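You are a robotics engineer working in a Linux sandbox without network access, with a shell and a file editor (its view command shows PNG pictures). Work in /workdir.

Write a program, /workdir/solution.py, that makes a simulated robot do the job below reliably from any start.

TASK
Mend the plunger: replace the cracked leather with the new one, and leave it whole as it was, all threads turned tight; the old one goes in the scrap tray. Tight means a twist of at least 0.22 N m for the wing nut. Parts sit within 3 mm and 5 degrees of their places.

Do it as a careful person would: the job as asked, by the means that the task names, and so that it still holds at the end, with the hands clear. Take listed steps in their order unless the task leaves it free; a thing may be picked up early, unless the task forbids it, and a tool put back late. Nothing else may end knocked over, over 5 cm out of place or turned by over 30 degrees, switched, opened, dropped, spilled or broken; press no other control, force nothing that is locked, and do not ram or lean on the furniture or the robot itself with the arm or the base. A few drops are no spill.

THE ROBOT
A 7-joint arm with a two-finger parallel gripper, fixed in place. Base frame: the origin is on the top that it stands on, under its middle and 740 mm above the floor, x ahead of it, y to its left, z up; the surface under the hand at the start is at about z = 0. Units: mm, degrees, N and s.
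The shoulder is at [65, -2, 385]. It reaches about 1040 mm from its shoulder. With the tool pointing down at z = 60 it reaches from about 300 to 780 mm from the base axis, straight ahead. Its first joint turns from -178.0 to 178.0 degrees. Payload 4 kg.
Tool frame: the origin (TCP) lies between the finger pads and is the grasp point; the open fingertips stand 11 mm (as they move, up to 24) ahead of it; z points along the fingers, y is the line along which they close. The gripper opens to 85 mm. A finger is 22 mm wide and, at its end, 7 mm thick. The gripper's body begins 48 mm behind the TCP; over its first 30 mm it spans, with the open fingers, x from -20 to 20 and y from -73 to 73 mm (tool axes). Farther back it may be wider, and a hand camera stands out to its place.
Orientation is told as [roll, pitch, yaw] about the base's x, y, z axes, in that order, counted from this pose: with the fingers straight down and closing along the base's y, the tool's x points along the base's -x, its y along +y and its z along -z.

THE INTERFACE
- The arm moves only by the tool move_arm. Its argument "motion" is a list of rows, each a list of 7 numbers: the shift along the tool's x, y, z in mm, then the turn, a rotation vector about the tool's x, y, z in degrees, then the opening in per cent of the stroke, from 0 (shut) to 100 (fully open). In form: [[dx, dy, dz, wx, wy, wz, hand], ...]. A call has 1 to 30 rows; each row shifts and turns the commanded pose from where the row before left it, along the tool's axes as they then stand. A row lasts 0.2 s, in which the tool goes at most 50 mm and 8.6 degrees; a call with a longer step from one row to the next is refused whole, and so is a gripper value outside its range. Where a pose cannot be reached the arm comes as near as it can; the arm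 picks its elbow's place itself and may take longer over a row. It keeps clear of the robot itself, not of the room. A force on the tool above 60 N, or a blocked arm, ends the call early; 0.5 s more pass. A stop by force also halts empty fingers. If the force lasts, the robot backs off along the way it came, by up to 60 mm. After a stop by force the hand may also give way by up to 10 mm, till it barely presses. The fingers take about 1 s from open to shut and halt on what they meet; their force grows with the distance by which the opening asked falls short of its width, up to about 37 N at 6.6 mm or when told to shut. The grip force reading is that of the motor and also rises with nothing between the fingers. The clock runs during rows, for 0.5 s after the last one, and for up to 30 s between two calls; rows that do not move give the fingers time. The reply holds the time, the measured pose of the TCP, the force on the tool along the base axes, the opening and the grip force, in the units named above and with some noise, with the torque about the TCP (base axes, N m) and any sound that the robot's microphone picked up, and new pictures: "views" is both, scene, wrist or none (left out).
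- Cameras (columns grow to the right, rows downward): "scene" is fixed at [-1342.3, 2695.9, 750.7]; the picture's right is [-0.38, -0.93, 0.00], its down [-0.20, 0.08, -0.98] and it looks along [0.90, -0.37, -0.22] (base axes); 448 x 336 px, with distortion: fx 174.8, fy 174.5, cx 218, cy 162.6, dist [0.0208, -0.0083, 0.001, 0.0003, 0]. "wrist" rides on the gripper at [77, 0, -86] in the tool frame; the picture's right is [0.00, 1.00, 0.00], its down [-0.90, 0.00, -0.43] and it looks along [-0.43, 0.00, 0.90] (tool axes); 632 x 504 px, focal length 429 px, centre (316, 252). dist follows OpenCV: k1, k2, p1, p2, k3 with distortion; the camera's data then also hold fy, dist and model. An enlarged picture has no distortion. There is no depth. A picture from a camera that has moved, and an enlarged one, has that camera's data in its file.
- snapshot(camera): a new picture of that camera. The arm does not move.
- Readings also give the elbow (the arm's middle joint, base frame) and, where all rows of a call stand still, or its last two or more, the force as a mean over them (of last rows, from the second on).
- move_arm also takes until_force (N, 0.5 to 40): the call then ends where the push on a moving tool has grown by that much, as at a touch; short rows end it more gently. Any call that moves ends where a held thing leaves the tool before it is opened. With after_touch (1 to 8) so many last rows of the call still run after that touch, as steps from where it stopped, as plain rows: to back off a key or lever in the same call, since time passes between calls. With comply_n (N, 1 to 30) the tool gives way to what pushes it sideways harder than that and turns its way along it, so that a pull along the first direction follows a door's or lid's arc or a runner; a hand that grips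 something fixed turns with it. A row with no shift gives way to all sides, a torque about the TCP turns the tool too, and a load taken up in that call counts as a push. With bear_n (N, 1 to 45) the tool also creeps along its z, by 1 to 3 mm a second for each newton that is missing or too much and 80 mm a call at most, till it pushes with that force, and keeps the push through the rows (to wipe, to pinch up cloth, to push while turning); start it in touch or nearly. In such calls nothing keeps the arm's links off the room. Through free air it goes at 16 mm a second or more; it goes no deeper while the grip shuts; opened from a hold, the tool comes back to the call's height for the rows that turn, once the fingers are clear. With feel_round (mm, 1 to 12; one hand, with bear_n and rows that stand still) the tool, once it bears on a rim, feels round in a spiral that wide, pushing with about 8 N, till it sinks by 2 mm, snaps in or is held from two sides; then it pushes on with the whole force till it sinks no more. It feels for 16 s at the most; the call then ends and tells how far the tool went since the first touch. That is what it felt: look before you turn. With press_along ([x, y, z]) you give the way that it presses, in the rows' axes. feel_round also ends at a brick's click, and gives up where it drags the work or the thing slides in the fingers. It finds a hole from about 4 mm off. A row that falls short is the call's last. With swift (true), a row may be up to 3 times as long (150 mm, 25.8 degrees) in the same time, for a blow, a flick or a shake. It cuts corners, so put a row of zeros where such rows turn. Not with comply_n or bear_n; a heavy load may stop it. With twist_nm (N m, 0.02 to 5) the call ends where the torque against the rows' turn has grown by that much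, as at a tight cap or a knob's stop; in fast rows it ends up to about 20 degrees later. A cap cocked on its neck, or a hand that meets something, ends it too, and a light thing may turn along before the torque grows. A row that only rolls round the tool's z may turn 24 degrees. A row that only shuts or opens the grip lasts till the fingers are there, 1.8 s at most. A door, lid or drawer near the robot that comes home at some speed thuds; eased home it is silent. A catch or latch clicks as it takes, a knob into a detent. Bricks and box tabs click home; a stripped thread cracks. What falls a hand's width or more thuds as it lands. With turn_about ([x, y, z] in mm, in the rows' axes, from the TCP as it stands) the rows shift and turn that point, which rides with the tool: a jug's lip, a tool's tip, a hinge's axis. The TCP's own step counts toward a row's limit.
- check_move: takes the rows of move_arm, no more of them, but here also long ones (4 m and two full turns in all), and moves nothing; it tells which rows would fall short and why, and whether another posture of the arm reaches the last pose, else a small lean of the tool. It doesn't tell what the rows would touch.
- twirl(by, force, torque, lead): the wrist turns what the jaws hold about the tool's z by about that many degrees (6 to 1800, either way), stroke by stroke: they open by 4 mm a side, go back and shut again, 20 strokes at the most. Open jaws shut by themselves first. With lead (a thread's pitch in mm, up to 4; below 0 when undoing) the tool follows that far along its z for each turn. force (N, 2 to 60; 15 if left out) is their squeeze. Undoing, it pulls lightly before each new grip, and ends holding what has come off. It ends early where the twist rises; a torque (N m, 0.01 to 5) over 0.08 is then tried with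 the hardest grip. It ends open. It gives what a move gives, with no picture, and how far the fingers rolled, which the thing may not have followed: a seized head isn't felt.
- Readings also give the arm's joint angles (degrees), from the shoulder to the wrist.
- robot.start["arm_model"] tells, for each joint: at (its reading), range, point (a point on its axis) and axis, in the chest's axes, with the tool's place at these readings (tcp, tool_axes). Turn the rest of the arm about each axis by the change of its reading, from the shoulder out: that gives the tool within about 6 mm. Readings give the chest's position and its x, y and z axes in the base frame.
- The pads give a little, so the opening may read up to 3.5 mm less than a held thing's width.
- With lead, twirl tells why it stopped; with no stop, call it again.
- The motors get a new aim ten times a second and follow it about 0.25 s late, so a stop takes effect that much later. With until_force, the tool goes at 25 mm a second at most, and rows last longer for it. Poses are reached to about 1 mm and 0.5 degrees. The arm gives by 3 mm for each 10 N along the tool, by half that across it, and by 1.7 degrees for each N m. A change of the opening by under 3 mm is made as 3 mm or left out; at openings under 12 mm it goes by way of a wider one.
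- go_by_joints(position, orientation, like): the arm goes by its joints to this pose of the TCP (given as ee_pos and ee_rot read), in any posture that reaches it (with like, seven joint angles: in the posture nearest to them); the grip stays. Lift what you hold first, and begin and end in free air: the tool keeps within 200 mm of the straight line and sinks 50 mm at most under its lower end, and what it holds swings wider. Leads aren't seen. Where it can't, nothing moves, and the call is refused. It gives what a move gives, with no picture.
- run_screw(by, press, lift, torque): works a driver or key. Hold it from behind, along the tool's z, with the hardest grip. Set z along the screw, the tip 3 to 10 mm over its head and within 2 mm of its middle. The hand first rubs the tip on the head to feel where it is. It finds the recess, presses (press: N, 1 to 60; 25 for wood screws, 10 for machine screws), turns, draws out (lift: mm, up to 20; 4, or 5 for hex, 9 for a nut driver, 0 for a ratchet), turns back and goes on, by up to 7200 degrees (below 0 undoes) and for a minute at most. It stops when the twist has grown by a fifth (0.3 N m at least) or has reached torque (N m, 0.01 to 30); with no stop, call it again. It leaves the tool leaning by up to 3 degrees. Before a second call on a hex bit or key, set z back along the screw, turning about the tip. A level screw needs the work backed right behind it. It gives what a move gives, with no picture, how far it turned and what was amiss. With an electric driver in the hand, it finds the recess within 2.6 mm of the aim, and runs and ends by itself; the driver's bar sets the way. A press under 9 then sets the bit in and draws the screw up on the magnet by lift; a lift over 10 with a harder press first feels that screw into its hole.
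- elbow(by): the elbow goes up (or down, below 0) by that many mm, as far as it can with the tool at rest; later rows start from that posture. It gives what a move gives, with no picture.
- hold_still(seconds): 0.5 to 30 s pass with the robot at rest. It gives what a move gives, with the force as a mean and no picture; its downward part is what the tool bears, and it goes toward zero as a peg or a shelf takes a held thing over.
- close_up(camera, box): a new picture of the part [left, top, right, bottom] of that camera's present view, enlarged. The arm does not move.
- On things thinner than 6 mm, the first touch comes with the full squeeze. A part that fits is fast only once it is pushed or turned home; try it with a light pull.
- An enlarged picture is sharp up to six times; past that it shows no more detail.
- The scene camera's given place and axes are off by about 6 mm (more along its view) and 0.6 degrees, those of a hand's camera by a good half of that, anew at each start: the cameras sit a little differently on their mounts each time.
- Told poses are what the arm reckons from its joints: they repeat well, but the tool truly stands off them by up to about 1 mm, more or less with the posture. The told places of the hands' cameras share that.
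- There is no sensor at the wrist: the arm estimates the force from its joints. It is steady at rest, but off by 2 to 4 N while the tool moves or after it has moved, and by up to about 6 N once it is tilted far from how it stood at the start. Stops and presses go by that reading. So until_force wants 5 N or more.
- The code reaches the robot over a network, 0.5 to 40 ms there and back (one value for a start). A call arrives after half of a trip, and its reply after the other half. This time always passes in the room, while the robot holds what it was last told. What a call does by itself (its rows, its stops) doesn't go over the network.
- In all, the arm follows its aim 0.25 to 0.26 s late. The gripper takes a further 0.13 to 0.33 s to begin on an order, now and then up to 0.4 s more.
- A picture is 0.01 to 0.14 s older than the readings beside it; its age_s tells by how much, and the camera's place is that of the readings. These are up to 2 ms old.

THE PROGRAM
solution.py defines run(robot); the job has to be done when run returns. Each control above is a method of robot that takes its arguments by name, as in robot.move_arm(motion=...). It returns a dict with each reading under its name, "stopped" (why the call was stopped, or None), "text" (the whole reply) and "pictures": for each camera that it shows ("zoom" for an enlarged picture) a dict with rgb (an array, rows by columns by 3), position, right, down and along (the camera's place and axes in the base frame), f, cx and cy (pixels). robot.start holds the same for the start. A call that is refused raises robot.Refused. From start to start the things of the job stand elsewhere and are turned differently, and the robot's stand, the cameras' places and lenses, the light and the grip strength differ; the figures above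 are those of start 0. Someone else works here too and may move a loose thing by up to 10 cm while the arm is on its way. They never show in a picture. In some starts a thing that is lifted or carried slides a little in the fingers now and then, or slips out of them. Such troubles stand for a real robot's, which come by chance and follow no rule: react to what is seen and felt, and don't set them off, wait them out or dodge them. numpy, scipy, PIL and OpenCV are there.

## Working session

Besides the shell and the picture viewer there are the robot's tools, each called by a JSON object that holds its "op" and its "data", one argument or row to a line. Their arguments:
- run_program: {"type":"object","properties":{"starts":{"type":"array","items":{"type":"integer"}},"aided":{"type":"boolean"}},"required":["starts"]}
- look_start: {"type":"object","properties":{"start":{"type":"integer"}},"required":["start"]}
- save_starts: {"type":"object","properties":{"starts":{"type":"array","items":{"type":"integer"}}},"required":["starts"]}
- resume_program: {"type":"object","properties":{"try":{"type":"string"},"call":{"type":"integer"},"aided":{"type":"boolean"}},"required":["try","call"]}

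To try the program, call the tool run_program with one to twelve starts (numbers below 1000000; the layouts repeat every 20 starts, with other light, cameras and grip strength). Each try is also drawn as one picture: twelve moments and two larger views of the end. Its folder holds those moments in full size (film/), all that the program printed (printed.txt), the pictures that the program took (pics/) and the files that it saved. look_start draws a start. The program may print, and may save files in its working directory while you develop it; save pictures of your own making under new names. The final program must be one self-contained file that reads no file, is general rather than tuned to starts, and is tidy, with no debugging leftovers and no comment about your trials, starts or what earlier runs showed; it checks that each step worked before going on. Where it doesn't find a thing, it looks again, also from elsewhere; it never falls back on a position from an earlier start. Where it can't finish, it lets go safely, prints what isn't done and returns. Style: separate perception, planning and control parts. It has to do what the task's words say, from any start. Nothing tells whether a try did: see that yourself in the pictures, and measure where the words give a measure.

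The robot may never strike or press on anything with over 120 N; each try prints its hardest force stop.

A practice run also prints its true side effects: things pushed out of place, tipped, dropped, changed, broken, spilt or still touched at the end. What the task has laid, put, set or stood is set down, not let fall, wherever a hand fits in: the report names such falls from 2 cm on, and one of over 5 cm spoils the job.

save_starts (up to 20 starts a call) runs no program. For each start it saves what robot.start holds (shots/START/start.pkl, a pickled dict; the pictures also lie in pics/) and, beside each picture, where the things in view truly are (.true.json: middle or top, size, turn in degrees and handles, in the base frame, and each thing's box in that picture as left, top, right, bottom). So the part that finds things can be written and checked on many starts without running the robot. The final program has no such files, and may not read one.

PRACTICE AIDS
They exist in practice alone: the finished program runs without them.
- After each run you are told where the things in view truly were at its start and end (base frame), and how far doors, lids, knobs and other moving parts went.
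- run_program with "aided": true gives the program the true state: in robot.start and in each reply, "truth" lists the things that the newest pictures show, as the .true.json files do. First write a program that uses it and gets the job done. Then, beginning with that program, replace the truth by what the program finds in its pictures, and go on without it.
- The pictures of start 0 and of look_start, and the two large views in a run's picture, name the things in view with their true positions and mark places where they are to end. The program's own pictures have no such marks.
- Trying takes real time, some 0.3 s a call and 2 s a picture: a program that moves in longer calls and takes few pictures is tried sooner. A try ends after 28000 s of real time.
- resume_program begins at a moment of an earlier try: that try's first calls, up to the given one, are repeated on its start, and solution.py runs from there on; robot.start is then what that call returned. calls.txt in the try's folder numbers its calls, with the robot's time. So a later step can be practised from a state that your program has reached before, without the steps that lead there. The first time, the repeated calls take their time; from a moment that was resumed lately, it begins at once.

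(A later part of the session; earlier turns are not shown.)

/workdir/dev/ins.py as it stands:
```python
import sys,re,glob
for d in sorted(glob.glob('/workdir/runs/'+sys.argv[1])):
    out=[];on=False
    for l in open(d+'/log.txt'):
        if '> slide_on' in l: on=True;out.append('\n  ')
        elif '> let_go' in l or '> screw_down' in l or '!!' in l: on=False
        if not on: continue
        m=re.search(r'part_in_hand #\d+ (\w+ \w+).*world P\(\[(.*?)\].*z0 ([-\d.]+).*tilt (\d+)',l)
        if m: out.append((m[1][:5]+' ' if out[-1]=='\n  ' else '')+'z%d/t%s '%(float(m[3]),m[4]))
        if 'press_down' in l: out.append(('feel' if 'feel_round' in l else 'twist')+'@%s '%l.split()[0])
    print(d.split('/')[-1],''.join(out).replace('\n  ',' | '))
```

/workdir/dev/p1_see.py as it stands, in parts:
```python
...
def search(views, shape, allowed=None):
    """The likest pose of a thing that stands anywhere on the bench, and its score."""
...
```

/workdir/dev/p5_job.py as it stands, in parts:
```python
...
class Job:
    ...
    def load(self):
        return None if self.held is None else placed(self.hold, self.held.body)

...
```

View /workdir/start0/pics/000_wrist.png

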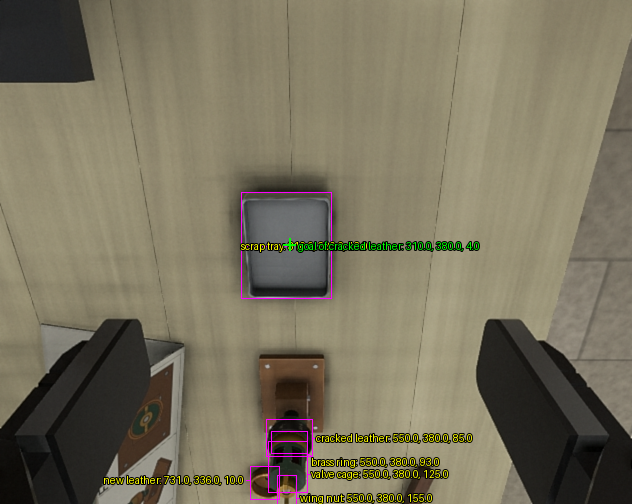

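View /workdir/runs/017_start0/film.png

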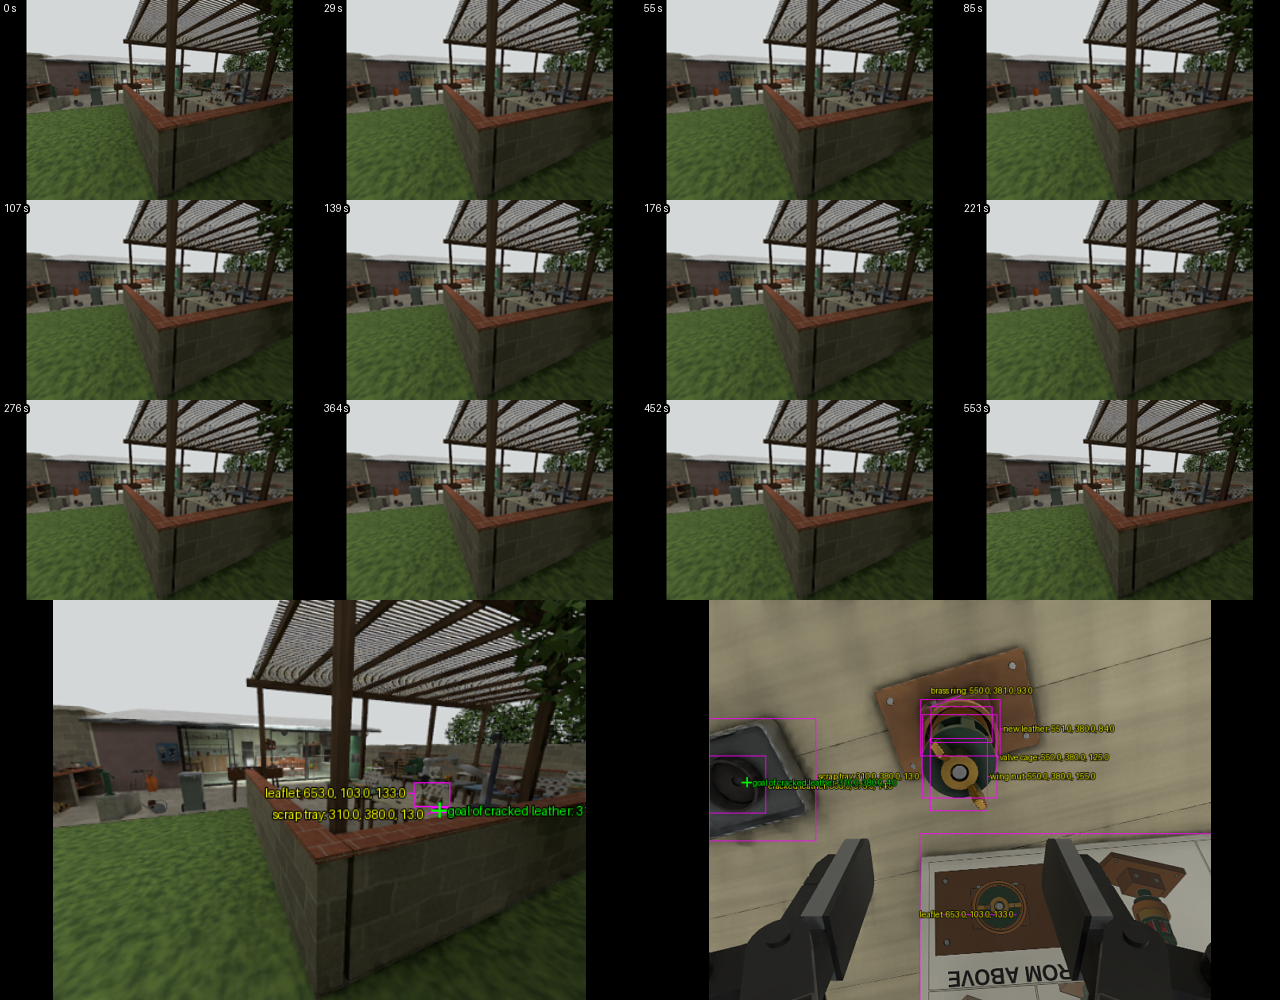

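```bash
cd /workdir; python3 dev/ins.py '017_*'; grep -n "" runs/017_start0/log.txt | sed -n '1,400p' | grep -v "part_in_hand\|grip \|travel" | cut -c1-200 | sed -n '1,30p;150,215p'; python3 -c "
import pickle;s=pickle.load(open('shots/0/start.pkl','rb'));print(s['arm_model'])"
```

```text
017_start0  | new l z177/t0 z154/t2 feel@321.9 z75/t1  | brass z177/t0 z138/t1 twist@352.3 z79/t0  | valve z177/t0 z110/t0  | wing  z177/t0 z152/t0 
017_start1 
017_start2  | new l z176/t0 z139/t1 twist@304.7 z94/t1 feel@327.4 z75/t0  | brass z176/t0 z139/t0 twist@361.8 z79/t0  | 
017_start3  | new l z178/t0 z139/t0 twist@307.7 z75/t0  | brass z176/t0 z79/t0  | valve z177/t0 z107/t0  | wing  z176/t0 z152/t0 
017_start4  | new l z178/t0 z144/t2 twist@298.3 z74/t4  | brass z176/t0 z79/t0  | valve z175/t0 z109/t0  | wing  z176/t1 z152/t0 
017_start5  | new l z175/t2 z154/t2 feel@309.0 z138/t1 feel@321.0 z75/t1  | brass z176/t0 z139/t1 twist@348.5 z79/t0  | 
017_start6  | new l z177/t0 z139/t1 twist@337.3 z140/t5 feel@348.2 z75/t1  | brass z176/t0 z139/t1 twist@376.7 z79/t0  | valve z177/t0 z133/t0 twist@405.6 z110/t0  | wing  z176/t0 z152/t0 
017_start7  | new l z177/t0 z138/t0 twist@317.6 z75/t0  | brass z176/t0 z139/t0 twist@346.3 z139/t0 feel@363.9 z79/t0  | valve z176/t0 z133/t0 twist@391.7 z110/t0  | wing  z175/t0 z152/t0 
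017_start8  | new l z179/t0 z139/t1 twist@304.1 z75/t0  | brass z177/t0 z79/t0  | valve z177/t1 z107/t0  | wing  z178/t1 z152/t0 
017_start9  | new l z177/t0 z139/t1 twist@300.5 z140/t2 feel@312.0 z75/t0  | brass z176/t0 z79/t0  | valve z176/t0 z110/t0 twist@365.4 z110/t0  | wing  z176/t0 z152/t0 
1:   0.0 > survey
2:   1.1   > sweep (70, 45, 20, -5, -30) 26
3:   1.1     jump P([191.02 524.81 528.95] tilt 154.0 yaw 70) [77.78 12.63 -0.   75.21  3.72 66.41 -8.51]  -> False [164.7, 412.5, 480.6] [0.1, -0.1, 0.0] F[-0.4, 0.6, -1.1] Mz -0.07 gap 85.3/0 J[72, 
4:  16.4   = find_leaflet #5 P([654.44 102.28   0.  ] tilt 0.0 yaw 171)  0.3s
5:  16.4 > measure_plunger
6:  16.4   > reach . the plunger
8:  43.5   = calibrate #10 (P([ 0.94  3.53 10.5 ] tilt 0.2 yaw 0), P([549.91 379.02   0.  ] tilt 0.0 yaw -180)) [ 0.94  3.53 10.5   0.2  -0.1   0.01] 0.4s
9:  43.5 > unscrew_nut
11:  45.5   = part_on_stud #11 wing nut (P([549.85 379.27 143.6 ] tilt 0.0 yaw 174), 0.76)  TRUE [550.0, 380.0] z0 143.0 yaw -180.0 tilt 0 0.0s
12:  46.8   roll -40.35  -> False [556.9, 377.2, 206.0] [0.1, 0.2, 173.7] F[-1.0, 1.3, -0.7] Mz -0.11 gap 59.0/0 J[45, 53, 18, 61, -16, 68, -34]
13:  48.2   > lower_empty P([549.91 379.02 169.6 ] tilt 180.0 yaw -6)
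14:  50.5     approach P([549.91 379.02 169.6 ] tilt 180.0 yaw -6)  -> False [550.1, 379.8, 169.5] [0.0, -0.2, 173.8] F[-0.6, 0.8, -0.8] Mz -0.02 gap 59.0/0 J[45, 55, 17, 64, -16, 63, -34]
16:  55.4   roll 130.57 0.54 {'rate': 15} -> False [550.5, 379.2, 170.4] [0.2, 0.0, -55.3] F[-1.3, -0.1, -0.7] Mz -0.04 gap 20.5/36 J[22, 60, -36, 63, 34, 67, 67]
18:  61.1   roll -180.01 {'rate': 23} -> False [549.5, 378.9, 171.4] [-0.1, 0.1, 124.5] F[-0.4, 0.0, -2.7] Mz -0.13 gap 59.8/0 J[59, 61, 49, 65, -44, 71, -68]
19:  61.1   = part_on_stud #12 wing nut (P([549.86 378.86 144.08] tilt 0.0 yaw 103), 0.73)  TRUE [550.0, 380.0] z0 143.0 yaw -75.0 tilt 0 0.0s
20:  62.8   roll -21.48  -> False [550.0, 378.4, 170.6] [-0.3, 0.0, 103.1] F[-2.0, 0.6, -0.4] Mz -0.12 gap 59.8/0 J[60, 62, 52, 66, -47, 72, -88]
22:  68.7   roll 201.57 0.84 {'rate': 20} -> False [550.7, 379.4, 171.1] [-0.1, -0.1, -55.4] F[-0.9, 0.4, -0.9] Mz -0.05 gap 20.9/36 J[18, 64, -49, 62, 46, 72, 62]
24:  73.2   roll -180.03 {'rate': 23} -> False [549.4, 379.9, 171.0] [0.2, -0.1, 124.4] F[-0.2, 0.5, -2.0] Mz -0.1 gap 58.7/0 J[62, 66, 63, 65, -56, 79, -62]
25:  73.2   = part_on_stud #13 wing nut (P([549.84 378.7  144.12] tilt 0.0 yaw 127), 0.74)  TRUE [550.0, 380.0] z0 144.0 yaw 127.0 tilt 0 0.0s
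27:  79.5   roll 177.57 0.74 {'rate': 20} -> False [550.7, 379.1, 171.1] [0.5, -0.1, -55.3] F[-1.3, 1.1, -0.4] Mz 0.0 gap 20.9/36 J[16, 66, -57, 63, 53, 74, 58]
29:  84.0   roll -180.14 {'rate': 23} -> False [549.4, 379.5, 171.7] [-0.2, 0.3, 124.3] F[0.4, 1.7, -0.4] Mz -0.05 gap 58.7/0 J[64, 68, 69, 66, -62, 81, -61]
30:  84.0   = part_on_stud #14 wing nut (P([549.7  378.87 146.13] tilt 0.0 yaw 124), 0.80)  TRUE [550.0, 380.0] z0 145.0 yaw -56.0 tilt 0 0.0s
32:  90.1   roll 180.57 0.75 {'rate': 20} -> False [550.3, 379.3, 173.4] [0.5, 0.1, -55.5] F[-2.0, 1.4, -0.8] Mz 0.01 gap 20.9/36 J[15, 68, -61, 63, 56, 76, 56]
34:  94.6   roll -179.93 {'rate': 23} -> False [549.4, 379.1, 173.8] [-0.4, 0.0, 124.4] F[0.4, 1.2, -1.6] Mz -0.07 gap 58.7/0 J[64, 67, 66, 66, -58, 79, -61]
35:  94.6   = part_on_stud #15 wing nut (P([549.66 378.57 145.31] tilt 0.0 yaw 125), 0.71)  TRUE [550.0, 380.0] z0 146.0 yaw 125.0 tilt 0 0.0s
37: 101.3   roll 179.57 0.75 {'rate': 20} -> False [550.4, 379.1, 172.9] [0.3, 0.1, -55.6] F[-3.2, 0.1, -0.9] Mz 0.21 gap 20.9/37 J[16, 66, -56, 63, 52, 74, 58]
39: 105.9   roll -179.82 {'rate': 23} -> False [549.9, 378.7, 171.9] [-0.3, -0.1, 124.4] F[-1.1, 0.1, -0.3] Mz -0.08 gap 58.7/0 J[64, 68, 69, 66, -61, 81, -60]
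40: 105.9   = part_on_stud #16 wing nut (P([549.58 378.74 146.83] tilt 0.0 yaw 124), 0.78)  TRUE [550.0, 380.0] z0 146.0 yaw -56.0 tilt 0 0.0s
42: 111.9   roll 180.57 0.75 {'rate': 20} -> False [550.7, 378.9, 174.4] [0.2, -0.1, -55.2] F[3.3, -0.3, -0.2] Mz 0.1 gap 20.9/36 J[15, 68, -61, 62, 57, 77, 57]
44: 117.7   roll -180.22 {'rate': 23} -> False [550.4, 379.2, 174.3] [0.1, -0.1, 124.6] F[-2.1, -0.3, -0.7] Mz 0.0 gap 58.7/0 J[63, 67, 65, 65, -58, 80, -62]
231: 381.0 > pick_up wing nut
232: 381.0   > straighten
233: 381.0   > reach . the wing nut 59.00
234: 385.8       raise_elbow  -> None [499.6, 509.5, 94.7] [-0.1, -0.2, -55.4] F[-0.6, -0.1, -0.3] Mz 0.05 gap 60.1/0 J[44, 69, -14, 47, 14, 65, 69]
236: 385.8   = settle_part #57 wing nut (P([499.33 509.48   0.27] tilt 0.2 yaw -55), 0.90)  TRUE [499.0, 511.0] z0 0.0 yaw 125.0 tilt 0 0.1s
237: 386.9   > lower_empty P([499.33 509.48  26.  ] tilt 180.0 yaw 125)
238: 389.2     approach P([499.33 509.48  26.  ] tilt 180.0 yaw 125)  -> False [499.4, 510.3, 26.8] [0.2, 0.0, -55.4] F[0.9, 0.1, -0.3] Mz 0.09 gap 60.1/0 J[45, 75, -13, 47, 15, 59, 68]
239: 391.3   = settle_part #58 wing nut (P([498.81 510.02   0.62] tilt 0.2 yaw -55), 0.91)  TRUE [499.0, 511.0] z0 0.0 yaw 125.0 tilt 0 0.1s
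242: 394.7 > slide_on 152.00
243: 394.7   > reach . the stud
246: 399.7   > work_down 152.00
247: 401.0       ~ stopped in row 3: the force on the tool changed by as much as was asked; the commanded pose now lies on the row's line, as far along as the tool got
248: 401.0     approach P([550.6  378.9  175.28] tilt 179.9 yaw 125)  -> True [550.3, 379.2, 178.9] [0.1, 0.0, -55.3] F[-0.7, 0.4, 0.1] Mz 0.02 gap 20.9/37 J[30, 55, -16, 63, 15, 64, 78]
250: 401.0 > screw_down_nut
251: 404.3   roll -180 -0.75 {'rate': 18, 'twist_nm': 0.45} -> False [550.3, 379.2, 177.9] [0.2, 0.3, 124.6] F[-1.0, 1.2, -0.3] Mz -0.15 gap 20.9/37 J[57, 60, 46, 64, -40, 71, -70]
253: 409.2   roll 179.97 {'rate': 23} -> False [551.2, 378.6, 177.7] [-0.2, 0.0, -55.3] F[-0.3, -0.7, -0.5] Mz 0.06 gap 58.7/0 J[20, 62, -45, 62, 41, 71, 64]
254: 409.2   = part_on_stud #62 wing nut (P([549.54 379.15 151.19] tilt 0.0 yaw 125), 0.87)  TRUE [550.0, 380.0] z0 151.0 yaw -54.0 tilt 0 0.0s
256: 416.4   roll -180.43 -0.75 {'rate': 18, 'twist_nm': 0.45} -> False [550.5, 378.6, 176.7] [-0.2, 0.2, 124.8] F[2.3, 1.4, -0.5] Mz -0.07 gap 20.9/37 J[60, 62, 54, 65, -48, 74, -66]
258: 421.1   roll 179.79 {'rate': 23} -> False [549.5, 379.7, 175.5] [0.2, -0.4, -55.3] F[-0.6, 1.9, -0.9] Mz -0.05 gap 58.7/0 J[15, 68, -63, 62, 58, 78, 56]
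259: 421.1   = part_on_stud #63 wing nut (P([550.03 379.3  151.04] tilt 0.0 yaw 125), 0.85)  TRUE [550.0, 380.0] z0 150.0 yaw 126.0 tilt 0 0.0s
261: 428.3   roll -180.43 -0.75 {'rate': 18, 'twist_nm': 0.45} -> False [550.3, 379.0, 175.7] [-0.2, 0.1, 124.5] F[-1.4, -0.9, -1.0] Mz -0.03 gap 20.9/37 J[58, 60, 48, 65, -43, 71, -68]
263: 433.1   roll 180.05 {'rate': 23} -> False [550.1, 379.4, 175.8] [0.0, 0.1, -55.2] F[-0.6, 1.2, -0.1] Mz -0.08 gap 58.7/0 J[19, 62, -46, 62, 43, 71, 63]
264: 433.1   = part_on_stud #64 wing nut (P([550.09 379.32 150.05] tilt 0.0 yaw 125), 0.83)  TRUE [550.0, 380.0] z0 150.0 yaw -54.0 tilt 0 0.0s
266: 438.3   roll -180.43 -0.75 {'rate': 18, 'twist_nm': 0.45} -> False [550.4, 379.0, 174.7] [-0.2, 0.0, 124.2] F[-1.2, 0.3, -0.4] Mz 0.04 gap 20.9/36 J[59, 61, 50, 65, -45, 72, -68]
268: 443.1   roll 180.39 {'rate': 23} -> False [550.9, 378.5, 174.6] [0.3, -0.1, -55.3] F[-0.9, 1.3, -2.0] Mz 0.12 gap 58.7/0 J[19, 62, -45, 63, 42, 70, 63]
269: 443.1   = part_on_stud #65 wing nut (P([549.74 379.3  148.69] tilt 0.0 yaw 126), 0.79)  TRUE [550.0, 380.0] z0 149.0 yaw 125.0 tilt 0 0.0s
271: 450.4   roll -181.43 -0.76 {'rate': 18, 'twist_nm': 0.45} -> False [549.8, 379.8, 174.1] [-0.1, -0.3, 124.4] F[-4.5, -1.0, -0.4] Mz -0.06 gap 20.9/37 J[59, 61, 51, 65, -46, 73, -67]
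273: 454.9   roll 179.62 {'rate': 23} -> False [550.7, 378.5, 173.8] [0.0, 0.1, -55.5] F[-0.6, 0.6, -1.8] Mz -0.07 gap 58.7/0 J[19, 62, -45, 62, 41, 70, 64]
274: 454.9   = part_on_stud #66 wing nut (P([549.55 378.97 148.  ] tilt 0.0 yaw 123), 0.88)  TRUE [550.0, 380.0] z0 148.0 yaw -56.0 tilt 0 0.0s
276: 461.8   roll -178.43 -0.74 {'rate': 18, 'twist_nm': 0.45} -> False [550.4, 378.9, 173.2] [-0.3, 0.0, 124.5] F[-0.3, -0.3, -1.2] Mz -0.06 gap 20.9/37 J[60, 62, 53, 65, -48, 73, -66]
278: 466.6   roll 180.19 {'rate': 23} -> False [550.4, 379.8, 173.5] [0.4, -0.3, -55.0] F[-2.3, -1.3, -2.0] Mz 0.02 gap 58.7/0 J[20, 62, -45, 63, 42, 70, 64]
279: 466.6   = part_on_stud #67 wing nut (P([549.87 379.03 148.19] tilt 0.0 yaw 125), 0.83)  TRUE [550.0, 380.0] z0 147.0 yaw 126.0 tilt 0 0.0s
281: 472.3   roll -180.43 -0.75 {'rate': 18, 'twist_nm': 0.45} -> False [550.4, 379.0, 173.2] [-0.2, -0.5, 124.0] F[0.6, 1.6, -0.7] Mz -0.11 gap 20.9/36 J[60, 63, 56, 65, -50, 74, -65]
283: 476.9   roll 180.02 {'rate': 23} -> False [550.2, 378.0, 173.1] [0.0, 0.1, -55.4] F[-1.0, 0.1, -0.8] Mz -0.09 gap 58.7/0 J[13, 71, -69, 62, 64, 81, 54]
284: 476.9   = part_on_stud #68 wing nut (P([549.78 379.22 146.89] tilt 0.0 yaw 126), 0.78)  TRUE [550.0, 380.0] z0 147.0 yaw -54.0 tilt 0 0.0s
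286: 483.9   roll -181.43 -0.76 {'rate': 18, 'twist_nm': 0.45} -> False [550.9, 378.6, 172.8] [0.3, 0.1, 124.4] F[0.5, -3.3, -0.3] Mz 0.08 gap 20.9/36 J[57, 60, 46, 64, -41, 71, -70]
288: 488.7   roll 179.71 {'rate': 23} -> False [549.7, 379.4, 172.6] [-0.1, -0.3, -55.3] F[-1.2, 0.5, -0.2] Mz -0.07 gap 58.7/0 J[19, 63, -47, 62, 43, 71, 62]
289: 488.7   = part_on_stud #69 wing nut (P([550.13 379.23 146.91] tilt 0.0 yaw 125), 0.79)  TRUE [550.0, 380.0] z0 146.0 yaw 124.0 tilt 0 0.0s
291: 493.6   roll -180.43 -0.75 {'rate': 18, 'twist_nm': 0.45} -> False [550.3, 378.7, 171.6] [0.0, 0.2, 123.7] F[1.7, -0.8, -0.7] Mz -0.02 gap 20.9/37 J[58, 61, 48, 65, -43, 71, -69]
293: 498.1   roll 180.45 {'rate': 23} -> False [550.5, 379.3, 171.2] [-0.2, -0.3, -55.5] F[-0.4, 0.3, -1.6] Mz -0.13 gap 58.7/0 J[19, 63, -46, 62, 43, 71, 63]
294: 498.1   = part_on_stud #70 wing nut (P([549.76 379.1  145.3 ] tilt 0.0 yaw 123), 0.76)  TRUE [550.0, 380.0] z0 145.0 yaw -56.0 tilt 0 0.0s
296: 505.8   roll -178.43 -0.74 {'rate': 18, 'twist_nm': 0.45} -> False [550.4, 378.8, 170.1] [-0.4, -0.1, 124.2] F[2.4, 1.7, -1.0] Mz -0.06 gap 20.9/37 J[59, 62, 52, 66, -47, 72, -66]
298: 511.3   roll 180.29 {'rate': 23} -> False [549.3, 378.0, 169.2] [0.2, -0.1, -55.3] F[-1.0, 0.5, -0.3] Mz -0.01 gap 58.7/0 J[19, 63, -47, 63, 44, 70, 62]
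299: 511.3   = part_on_stud #71 wing nut (P([549.67 379.06 144.45] tilt 0.0 yaw 126), 0.80)  TRUE [550.0, 380.0] z0 144.0 yaw 126.0 tilt 0 0.0s
301: 520.7   roll -181.43 -0.76 {'rate': 8, 'twist_nm': 0.45} -> False [549.8, 379.8, 169.4] [0.0, -0.2, 124.2] F[-1.0, 3.5, -0.7] Mz -0.03 gap 20.9/37 J[34, 55, -8, 64, 7, 62, -98]
303: 525.8   roll 180.28 {'rate': 23} -> False [550.3, 379.2, 169.9] [0.0, 0.1, -55.3] F[-1.8, -0.3, -1.5] Mz 0.0 gap 58.7/0 J[14, 71, -68, 62, 63, 80, 55]
304: 525.8   = part_on_stud #72 wing nut (P([549.66 379.12 143.67] tilt 0.0 yaw 125), 0.69)  TRUE [550.0, 380.0] z0 144.0 yaw -55.0 tilt 0 0.0s
306: 533.4   roll -180.43 -0.75 {'rate': 8, 'twist_nm': 0.45} -> False [550.9, 378.7, 169.7] [0.2, 0.0, 124.5] F[2.1, 1.1, -1.2] Mz 0.03 gap 20.5/37 J[22, 61, -38, 62, 35, 68, -113]
308: 539.2   roll 180.09 {'rate': 23} -> False [550.3, 379.1, 169.7] [0.2, 0.0, -55.3] F[0.0, 1.0, -0.4] Mz 0.01 gap 59.8/0 J[14, 72, -69, 63, 64, 81, 54]
309: 539.2   = part_on_stud #73 wing nut (P([549.97 379.21 143.78] tilt 0.0 yaw 134), 0.73)  TRUE [550.0, 380.0] z0 143.0 yaw 135.0 tilt 0 0.0s
310: 540.0   roll 9.29  -> False [550.6, 378.9, 170.5] [0.0, -0.1, -46.0] F[0.0, 0.3, -1.1] Mz 0.04 gap 59.8/0 J[14, 72, -71, 62, 65, 82, 63]
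312: 546.6     ~ stopped in row 7: the torque grew by the amount asked; the commanded pose is now the measured one
313: 546.6   roll -189.43 -0.79 {'rate': 8, 'twist_nm': 0.45} -> True [550.2, 379.1, 169.9] [0.0, 0.0, -91.1] F[-1.1, -0.4, -0.2] Mz -0.21 gap 20.9/37 J[14, 70, -64, 62, 59, 78, 20]
314: 546.6   > tighten
315: 547.5     roll -5 {'rate': 3} -> False [550.2, 379.5, 169.8] [0.1, 0.0, -94.7] F[0.2, 0.8, -1.6] Mz 0.45 gap 20.9/37 J[15, 69, -63, 62, 59, 78, 17]
316: 548.4     roll -5 {'rate': 3} -> False [550.2, 379.5, 169.8] [0.0, 0.0, -99.4] F[1.2, 0.7, -0.1] Mz 0.55 gap 20.9/37 J[15, 69, -62, 62, 58, 78, 12]
317: 549.3     roll -5 {'rate': 3} -> False [550.2, 379.5, 169.8] [0.0, 0.0, -104.2] F[-0.1, 0.4, 0.2] Mz 0.93 gap 21.2/36 J[15, 69, -62, 62, 57, 77, 8]
318: 549.3 > let_go 260
{'at': [72.71, 16.86, -3.86, 87.08, 1.21, 76.13, 103.25], 'range': [[-175.0, 175.0], [-126.0, 126.0], [-175.0, 175.0], [2.0, 145.0], [-175.0, 175.0], [-117.0, 117.0], [-175.0, 175.0]], 'point': [[60.0, 0.0, -128.3], [65.1, -1.6, 0.0], [89.4, 54.8, 201.4], [101.3, 114.5, 402.8], [141.7, 312.9, 352.9], [165.2, 413.0, 327.4], [165.2, 412.9, 160.0]], 'axis': [[0.0, 0.0, 1.0], [-0.9548, 0.2971, 0.0], [-0.0862, -0.277, -0.957], [-0.9718, 0.235, 0.0195], [-0.2236, -0.9446, 0.2403], [-0.9732, 0.2301, -0.0009], [-0.0008, 0.0007, 1.0]], 'slides': [False, False, False, False, False, False, False], 'tcp': [165.3, 412.8, 17.9], 'tool_axes': [[-1.0, 0.0008, -0.0008], [0.0008, 1.0, -0.0007], [0.0008, -0.0007, -1.0]]}
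```

```bash
cd /workdir; head -8 runs/017_start0/calls.txt | cut -c1-400; grep -h -i "refus\|go_by" runs/017_*/calls.txt | cut -c1-330 | head -20; grep -h FELL runs/020_*/log.txt | sed -E "s/'box[^]]*\]//" | python3 -c "
import sys,re
for l in sys.stdin:
    m=re.search(r'FELL (\w+ \w+)',l); print(m[1], re.search(r\"'centre': \[.*?\]\",l)[0], re.search(r\"'tilt': \d+\",l)[0], re.search(r\"'foot_top_z': \[.*?\]\",l)[0], re.search(r'from \[.*?\]',l)[0])
"; grep -h "jump" runs/017_*/log.txt | cut -c1-250 | head -20
```

```text
1 1.1 s move_arm
2 6.0 s move_arm
3 6.1 s snapshot
4 8.4 s move_arm
5 8.4 s snapshot
6 10.8 s move_arm
7 10.8 s snapshot
8 13.8 s move_arm
2 9.4 s go_by_joints
232 338.7 s go_by_joints
2 7.2 s go_by_joints
2 7.6 s go_by_joints
2 10.1 s go_by_joints
wing nut 'centre': [384.0, 385.0, 11.0] 'tilt': 90 'foot_top_z': [-3.0, 24.0] from [360. 340.   0.]
valve cage 'centre': [330.0, 309.0, 18.0] 'tilt': 0 'foot_top_z': [0.0, 36.0] from [310. 300.   0.]
brass ring 'centre': [140.0, 416.0, 14.0] 'tilt': 0 'foot_top_z': [0.0, 28.0] from [150. 350.   0.]
cracked leather 'centre': [447.0, 415.0, 10.0] 'tilt': 0 'foot_top_z': [0.0, 19.0] from [470. 450.   0.]
new leather 'centre': [213.0, 304.0, 10.0] 'tilt': 0 'foot_top_z': [0.0, 19.0] from [180. 340.   0.]
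wing nut 'centre': [670.0, 172.0, 12.0] 'tilt': 180 'foot_top_z': [0.0, 24.0] from [580. 150.   0.]
valve cage 'centre': [602.0, 187.0, 18.0] 'tilt': 0 'foot_top_z': [0.0, 36.0] from [560. 170.   0.]
brass ring 'centre': [629.0, -84.0, 23.0] 'tilt': 90 'foot_top_z': [-6.0, 51.0] from [590. -60.   0.]
wing nut 'centre': [510.0, 661.0, 11.0] 'tilt': 90 'foot_top_z': [-6.0, 27.0] from [440. 500.   0.]
valve cage 'centre': [448.0, 508.0, 18.0] 'tilt': 0 'foot_top_z': [0.0, 36.0] from [440. 500.   0.]
brass ring 'centre': [343.0, 559.0, 14.0] 'tilt': 0 'foot_top_z': [0.0, 28.0] from [340. 520.   0.]
cracked leather 'centre': [387.0, 314.0, 23.0] 'tilt': 35 'foot_top_z': [-5.0, 51.0] from [420. 320.   0.]
new leather 'centre': [404.0, 405.0, 10.0] 'tilt': 0 'foot_top_z': [0.0, 19.0] from [430. 430.   0.]
wing nut 'centre': [587.0, 629.0, 12.0] 'tilt': 0 'foot_top_z': [0.0, 24.0] from [500. 510.   0.]
valve cage 'centre': [519.0, 524.0, 18.0] 'tilt': 0 'foot_top_z': [0.0, 36.0] from [500. 510.   0.]
brass ring 'centre': [440.0, 631.0, 14.0] 'tilt': 180 'foot_top_z': [0.0, 28.0] from [410. 510.   0.]
cracked leather 'centre': [368.0, 464.0, 10.0] 'tilt': 0 'foot_top_z': [0.0, 19.0] from [410. 510.   0.]
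new leather 'centre': [331.0, 286.0, 10.0] 'tilt': 0 'foot_top_z': [0.0, 19.0] from [380. 260.   0.]
   1.1     jump P([191.02 524.81 528.95] tilt 154.0 yaw 70) [77.78 12.63 -0.   75.21  3.72 66.41 -8.51]  -> False [164.7, 412.5, 480.6] [0.1, -0.1, 0.0] F[-0.4, 0.6, -1.1] Mz -0.07 gap 85.3/0 J[72, 16, -5, 75, 1, 90, 103]
   1.1     jump P([191.02 524.81 528.95] tilt 154.0 yaw 70) [77.77 12.62 -0.01 75.25  3.7  66.37 -8.47]  -> False [184.4, 412.3, 480.9] [0.1, 0.0, 0.0] F[-0.7, 0.8, -1.7] Mz -0.06 gap 85.2/0 J[68, 16, -6, 74, 2, 90, 105]
   9.4     jump P([191.02 524.81 528.95] tilt 154.0 yaw 70) [77.78 12.61 -0.   75.28  3.72 66.36 -8.49]  -> True [190.6, 525.2, 529.3] [0.1, 25.9, -109.9] F[-0.5, -1.4, 0.5] Mz -0.12 gap 85.2/0 J[76, 13, -3, 75, 5, 67, -9]
 338.7     jump P([519.72 -17.03 450.  ] tilt 180.0 yaw -2) [-2.31 20.34  0.01 73.31  0.   86.35  0.44]  -> True [519.5, -16.6, 449.9] [0.3, 0.0, 178.0] F[0.6, -1.7, -1.2] Mz -0.02 gap 70.8/0 J[-2, 20, 0, 73, 0, 86, 0]
   7.2     jump P([191.02 524.81 528.95] tilt 154.0 yaw 70) [77.79 12.63 -0.01 75.23  3.7  66.4  -8.47]  -> True [190.9, 524.6, 529.2] [0.2, 26.0, -110.0] F[0.2, 0.6, -1.3] Mz -0.02 gap 85.1/0 J[77, 13, -1, 75, 4, 66, -9]
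   1.1     jump P([191.02 524.81 528.95] tilt 154.0 yaw 70) [77.8  12.63 -0.01 75.22  3.72 66.41 -8.5 ]  -> False [305.9, 343.1, 480.5] [0.2, -0.1, 0.0] F[0.0, -0.1, -1.4] Mz -0.08 gap 85.1/0 J[50, 15, -5, 76, 1, 90, 125]
   1.1     jump P([191.02 524.81 528.95] tilt 154.0 yaw 70) [77.82 12.64 -0.01 75.22  3.72 66.39 -8.51]  -> False [212.8, 426.8, 480.2] [0.1, 0.0, -0.1] F[-0.2, 1.6, 0.0] Mz 0.0 gap 85.1/0 J[67, 19, -4, 69, 2, 91, 108]
   1.2     jump P([191.02 524.81 528.95] tilt 154.0 yaw 70) [77.81 12.64 -0.01 75.25  3.72 66.37 -8.5 ]  -> False [254.0, 382.8, 479.8] [-0.1, 0.0, 0.0] F[0.4, 0.3, -0.2] Mz 0.05 gap 85.2/0 J[65, 16, 3, 74, -1, 90, 118]
   7.6     jump P([191.02 524.81 528.95] tilt 154.0 yaw 70) [77.81 12.65 -0.   75.22  3.73 66.39 -8.5 ]  -> True [191.6, 524.4, 529.2] [0.0, 26.0, -109.9] F[-1.1, -0.1, -0.8] Mz -0.17 gap 85.1/0 J[76, 13, -2, 75, 4, 66, -9]
  10.1     jump P([191.02 524.81 528.95] tilt 154.0 yaw 70) [77.78 12.66 -0.   75.2   3.71 66.4  -8.48]  -> True [190.8, 524.7, 528.7] [0.3, 25.9, -109.6] F[2.6, -0.6, -1.7] Mz 0.11 gap 85.2/0 J[74, 13, -5, 75, 6, 67, -10]
 343.7     jump P([515.29  69.83 450.  ] tilt 180.0 yaw 8) [ 8.56 20.45  0.   73.13 -0.   86.42 -0.84]  -> False [516.4, 70.0, 450.0] [0.0, 0.0, -172.3] F[1.1, 0.9, -1.9] Mz -0.24 gap 56.7/0 J[48, 31, 70, 74, 151, -94, -155]
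 371.1     jump P([515.24  70.17 450.  ] tilt 180.0 yaw 8) [ 8.61 20.45  0.   73.13 -0.   86.42 -0.84]  -> False [515.7, 69.9, 450.7] [-0.4, 0.0, -172.3] F[1.1, -0.1, -0.7] Mz -0.11 gap 56.7/0 J[48, 31, 71, 74, 150, -94, -155]
   1.2     jump P([191.02 524.81 528.95] tilt 154.0 yaw 70) [77.79 12.68 -0.01 75.16  3.71 66.42 -8.48]  -> False [415.6, 239.2, 479.8] [0.0, 0.0, 0.0] F[-0.7, -0.6, -0.4] Mz -0.3 gap 85.2/0 J[20, 17, -20, 74, 6, 90, 141]
```

```bash
cd /workdir; for d in runs/017_start1 runs/017_start2 runs/017_start5 runs/020_start10 runs/020_start11 runs/020_start13 runs/020_start16; do echo == $d; grep -n -B4 -A1 "held thing" $d/log.txt | head -8 | cut -c1-220; done
```

```text
== runs/017_start1
85- 198.7   roll 183.03 0.76 {'rate': 20} -> False [339.4, 367.2, 178.2] [0.1, 0.2, -42.6] F[-0.7, 0.6, -0.1] Mz 0.12 gap 20.8/26 J[18, 53, -59, 100, 52, 59, 40]
86- 199.4   approach P([339.4 367.2 183.2] tilt 179.8 yaw 137)  -> False [339.3, 366.8, 182.6] [0.1, 0.2, -42.9] F[-0.2, -0.1, -0.5] Mz 0.05 gap 20.8/26 J[18, 52, -59, 100, 52, 59, 41]
87- 199.4   = part_in_hand #25 wing nut (P([-0.49  0.21 25.38] tilt 179.6 yaw 0), 0.89) slide [0.1, -1.1, 0.2, -0.6] world P([339.77 366.71 157.22] tilt 0.4 yaw 137) TRUE [340.0, 367.0] z0 157.0 yaw 135.0 tilt 0 0.0s
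88- 199.4   > lift_off_stud
89: 200.5     ~ stopped in row 3: the held thing left the tool; the commanded pose is now the measured one
90: 200.5     !! lift_off_stud Dropped('stopped in row 3: the held thing left the tool; the commanded pose is now the measured one')
91: 200.5   !! unscrew_nut Dropped('stopped in row 3: the held thing left the tool; the commanded pose is now the measured one')
92- 200.5 Traceback (most recent call last):
== runs/017_start2
221- 375.6   grip 0.00  -> None [661.2, -129.2, 31.5] [-0.3, 0.3, 179.0] F[-1.2, -1.3, -1.5] Mz 0.1 gap 44.7/29 J[-13, 66, 0, 67, 0, 47, 11]
222- 377.3   = part_in_hand #54 valve cage (P([ 0.47 -0.81 30.7 ] tilt 179.9 yaw -136), 0.93) slide [0.7, 0.9, -0.8, -0.1] world P([ 662.05 -127.14   55.41] tilt 0.5 yaw 135) TRUE [662.0, -128.0] z0 55.0 yaw 135.0 tilt 0
223- 377.3 > slide_on 107
224- 377.3   > reach . the stud
225: 378.5       ~ stopped in row 4: the held thing left the tool; the commanded pose is now the measured one
226: 378.5       !! travel Dropped('stopped in row 4: the held thing left the tool; the commanded pose is now the measured one')
227: 378.5     !! reach Dropped('stopped in row 4: the held thing left the tool; the commanded pose is now the measured one')
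228: 378.5   !! slide_on Dropped('stopped in row 4: the held thing left the tool; the commanded pose is now the measured one')
== runs/017_start5
218- 363.4   grip 0.00  -> None [440.3, 199.9, 31.7] [0.0, -0.2, -144.1] F[-1.1, 0.6, 1.6] Mz 0.11 gap 44.8/42 J[21, 53, -9, 109, 23, 19, -13]
219- 364.9   = part_in_hand #53 valve cage (P([ 0.87  0.14 34.1 ] tilt 179.8 yaw -144), 0.95) slide [-0.0, 0.9, 0.1, 3.2] world P([440.83 199.48  52.2 ] tilt 0.2 yaw 180) TRUE [440.0, 200.0] z0 51.0 yaw -179.0 tilt 0 0.3
220- 364.9 > slide_on 107
221- 364.9   > reach . the stud
222: 366.5       ~ stopped in row 4: the held thing left the tool; the commanded pose is now the measured one
223: 366.5       !! travel Dropped('stopped in row 4: the held thing left the tool; the commanded pose is now the measured one')
224: 366.5     !! reach Dropped('stopped in row 4: the held thing left the tool; the commanded pose is now the measured one')
225: 366.5   !! slide_on Dropped('stopped in row 4: the held thing left the tool; the commanded pose is now the measured one')
== runs/020_start10
85- 201.6   = part_in_hand #25 wing nut (P([ 1.07 -0.68 25.58] tilt 179.8 yaw -180), 0.88) slide [0.4, 1.3, -0.7, -0.3] world P([547.46  69.78 157.61] tilt 0.2 yaw -83) TRUE [548.0, 70.0] z0 157.0 yaw 97.0 tilt 1 0.0s
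86- 201.6   > lift_off_stud
87- 202.8     = part_in_hand #26 wing nut (P([ 1.18 -0.54 25.48] tilt 179.8 yaw -180), 0.85) slide [0.1, 1.4, -0.5, -0.4] world P([547.92  70.96 180.31] tilt 0.3 yaw -83) TRUE [548.0, 71.0] z0 179.0 yaw 97.0 tilt 1 0.0s
88- 202.8 > reach . x
89: 206.7     ~ heard: thud | stopped in row 16: the held thing left the tool; the commanded pose is now the measured one
90: 206.7     !! travel Dropped('stopped in row 16: the held thing left the tool; the commanded pose is now the measured one')
91: 206.7   !! reach Dropped('stopped in row 16: the held thing left the tool; the commanded pose is now the measured one')
92- 206.7 slipped
== runs/020_start11
90- 200.0   = part_in_hand #26 wing nut (P([-1.52 -0.66 25.96] tilt 179.9 yaw -0), 0.84) slide [-0.1, -1.5, -0.7, 0.4] world P([621.95 153.54 158.43] tilt 0.4 yaw 104) TRUE [622.0, 155.0] z0 158.0 yaw 103.0 tilt 0 0.0s
91- 200.0   > lift_off_stud
92- 201.2     = part_in_hand #27 wing nut (P([-0.96 -0.43 25.15] tilt 180.0 yaw -0), 0.87) slide [-0.2, -0.9, -0.4, -0.4] world P([621.93 153.74 179.45] tilt 0.3 yaw 104) TRUE [622.0, 155.0] z0 179.0 yaw 103.0 tilt 0 0.0
93- 201.2 > reach . x
94: 204.2     ~ heard: thud | stopped in row 12: the held thing left the tool; the commanded pose is now the measured one
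95: 204.2     !! travel Dropped('stopped in row 12: the held thing left the tool; the commanded pose is now the measured one')
96: 204.2   !! reach Dropped('stopped in row 12: the held thing left the tool; the commanded pose is now the measured one')
97- 204.2 slipped
== runs/020_start13
88- 206.8   = part_in_hand #25 wing nut (P([-1.    0.32 25.  ] tilt 179.1 yaw -180), 0.87) slide [0.6, -1.1, 0.3, -0.8] world P([502.4  279.   159.19] tilt 1.1 yaw -61) TRUE [502.0, 279.0] z0 158.0 yaw -61.0 tilt 1 0.0s
89- 206.8   > lift_off_stud
90- 208.0     = part_in_hand #26 wing nut (P([-1.44  0.34 25.43] tilt 179.1 yaw -180), 0.87) slide [0.5, -1.6, 0.3, -0.4] world P([501.83 278.82 179.86] tilt 1.1 yaw -61) TRUE [501.0, 279.0] z0 178.0 yaw -61.0 tilt 1 0.0
91- 208.0 > reach . x
92: 211.2     ~ heard: thud | stopped in row 13: the held thing left the tool; the commanded pose is now the measured one
93: 211.2     !! travel Dropped('stopped in row 13: the held thing left the tool; the commanded pose is now the measured one')
94: 211.2   !! reach Dropped('stopped in row 13: the held thing left the tool; the commanded pose is now the measured one')
95- 211.2 slipped
== runs/020_start16
88- 197.0   = part_in_hand #25 wing nut (P([ 0.6  -0.32 26.19] tilt 179.7 yaw 180), 0.85) slide [-0.4, 1.2, -0.3, -0.5] world P([399.44 279.71 157.9 ] tilt 0.6 yaw -55) TRUE [400.0, 280.0] z0 158.0 yaw -55.0 tilt 0 0.0s
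89- 197.0   > lift_off_stud
90- 198.2     = part_in_hand #26 wing nut (P([ 0.8  -0.13 26.18] tilt 179.8 yaw 180), 0.87) slide [-0.3, 1.4, -0.1, -0.6] world P([398.86 280.33 179.92] tilt 0.4 yaw -55) TRUE [400.0, 280.0] z0 179.0 yaw -55.0 tilt 0 0.0
91- 198.2 > reach . x
92: 201.2     ~ heard: thud | stopped in row 12: the held thing left the tool; the commanded pose is now the measured one
93: 201.2     !! travel Dropped('stopped in row 12: the held thing left the tool; the commanded pose is now the measured one')
94: 201.2   !! reach Dropped('stopped in row 12: the held thing left the tool; the commanded pose is now the measured one')
95- 201.2 slipped
```

```bash
cd /workdir; cat runs/021_start0/printed.txt | cut -c1-260; grep -n "blocked" -B6 runs/0[12]*/log.txt | cut -c1-240 | head -30
```

```text
[[-175.0, 175.0], [-126.0, 126.0], [-175.0, 175.0], [2.0, 145.0], [-175.0, 175.0], [-117.0, 117.0], [-175.0, 175.0]]
[[530. -80.   0.]
 [540. -80.   0.]
 [520. -80.   0.]]
45 swing -75 True [340.5, 569.9, 22.3] model lowest 1.1 [ -7.  -26.5  17.3] [87.4, 79.0, 9.1, 56.8, 40.9, 61.4, -126.2] [-0.1, 0.9, 1.3] [-0.09, 0.37, -0.14]
68 swing -75 True [341.1, 570.8, 17.4] model lowest 0.4 [ -7.  -26.5  17.3] [90.9, 95.2, 4.9, 37.5, 58.7, 84.3, -133.7] [-1.0, 1.1, 1.2] [-0.28, 0.08, 0.01]
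75 swing -75 True [329.7, 560.4, 28.4] model lowest 8.7 [   0.    0. -115.] [93.8, 97.1, 7.4, 38.0, 60.0, 88.0, -136.1] [1.0, 1.9, 2.2] [-0.08, 0.36, -0.24]
82 swing -60 True [490.5, 520.3, 39.4] model lowest 5.8 [   0.    0. -115.] [83.4, 97.0, 16.1, 47.0, 68.2, 76.0, -141.0] [0.3, 2.5, 2.3] [-0.1, 0.36, -0.36]
-40 swing 105 True [339.4, 571.0, 23.4] model lowest 1.6 [ 7.  26.5 17.3] [104.6, 88.4, 61.3, 59.5, 151.4, -56.5, -87.3] [0.5, 1.0, 1.2] [-0.24, 0.22, -0.07]
-47 swing 105 True [340.5, 569.7, 22.5] model lowest 1.5 [ 7.  26.5 17.3] [107.4, 93.3, 66.3, 57.1, 152.3, -59.2, -91.5] [-0.3, 1.5, 0.5] [-0.19, 0.06, -0.15]
-54 swing 105 True [340.4, 570.5, 21.4] model lowest -12.4 [  85.  -15. -105.] [107.9, 96.2, 65.3, 52.7, 160.5, -62.2, -99.7] [-1.1, 2.0, 1.7] [-0.09, 0.01, -0.12]
END 102.3
runs/017_start7/log.txt-142- 263.3   > lift_off_stud
runs/017_start7/log.txt-143- 266.6     = part_in_hand #34 cracked leather (P([-13.52  -0.72  23.58] tilt 142.9 yaw -134), 0.65) slide [1.3, -0.3, -0.7, 1.7] world P([450.39 380.71 176.72] tilt 1.3 yaw -180) TRUE [451.0, 380.0] z0 178.0 yaw 
runs/017_start7/log.txt-144- 266.6 > scrap
runs/017_start7/log.txt-145- 266.6   > find_tray
runs/017_start7/log.txt-146- 266.6     > look_at [208.21 379.06   0.  ] 330
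runs/017_start7/log.txt-147- 266.6       > reach . a viewpoint
runs/017_start7/log.txt:148: 269.6           ~ stops so far: 1 | stopped in row 10: the arm was blocked (arm near the robot's body); the commanded pose is now the measured one
runs/017_start7/log.txt:149: 269.6           !! travel Trouble("the arm met something: stopped in row 10: the arm was blocked (arm near the robot's body); the commanded pose is now the measured one")
runs/017_start7/log.txt:150: 269.6         !! reach Trouble("the arm met something: stopped in row 10: the arm was blocked (arm near the robot's body); the commanded pose is now the measured one")
runs/017_start7/log.txt:151: 269.6       !! look_at Trouble("the arm met something: stopped in row 10: the arm was blocked (arm near the robot's body); the commanded pose is now the measured one")
```

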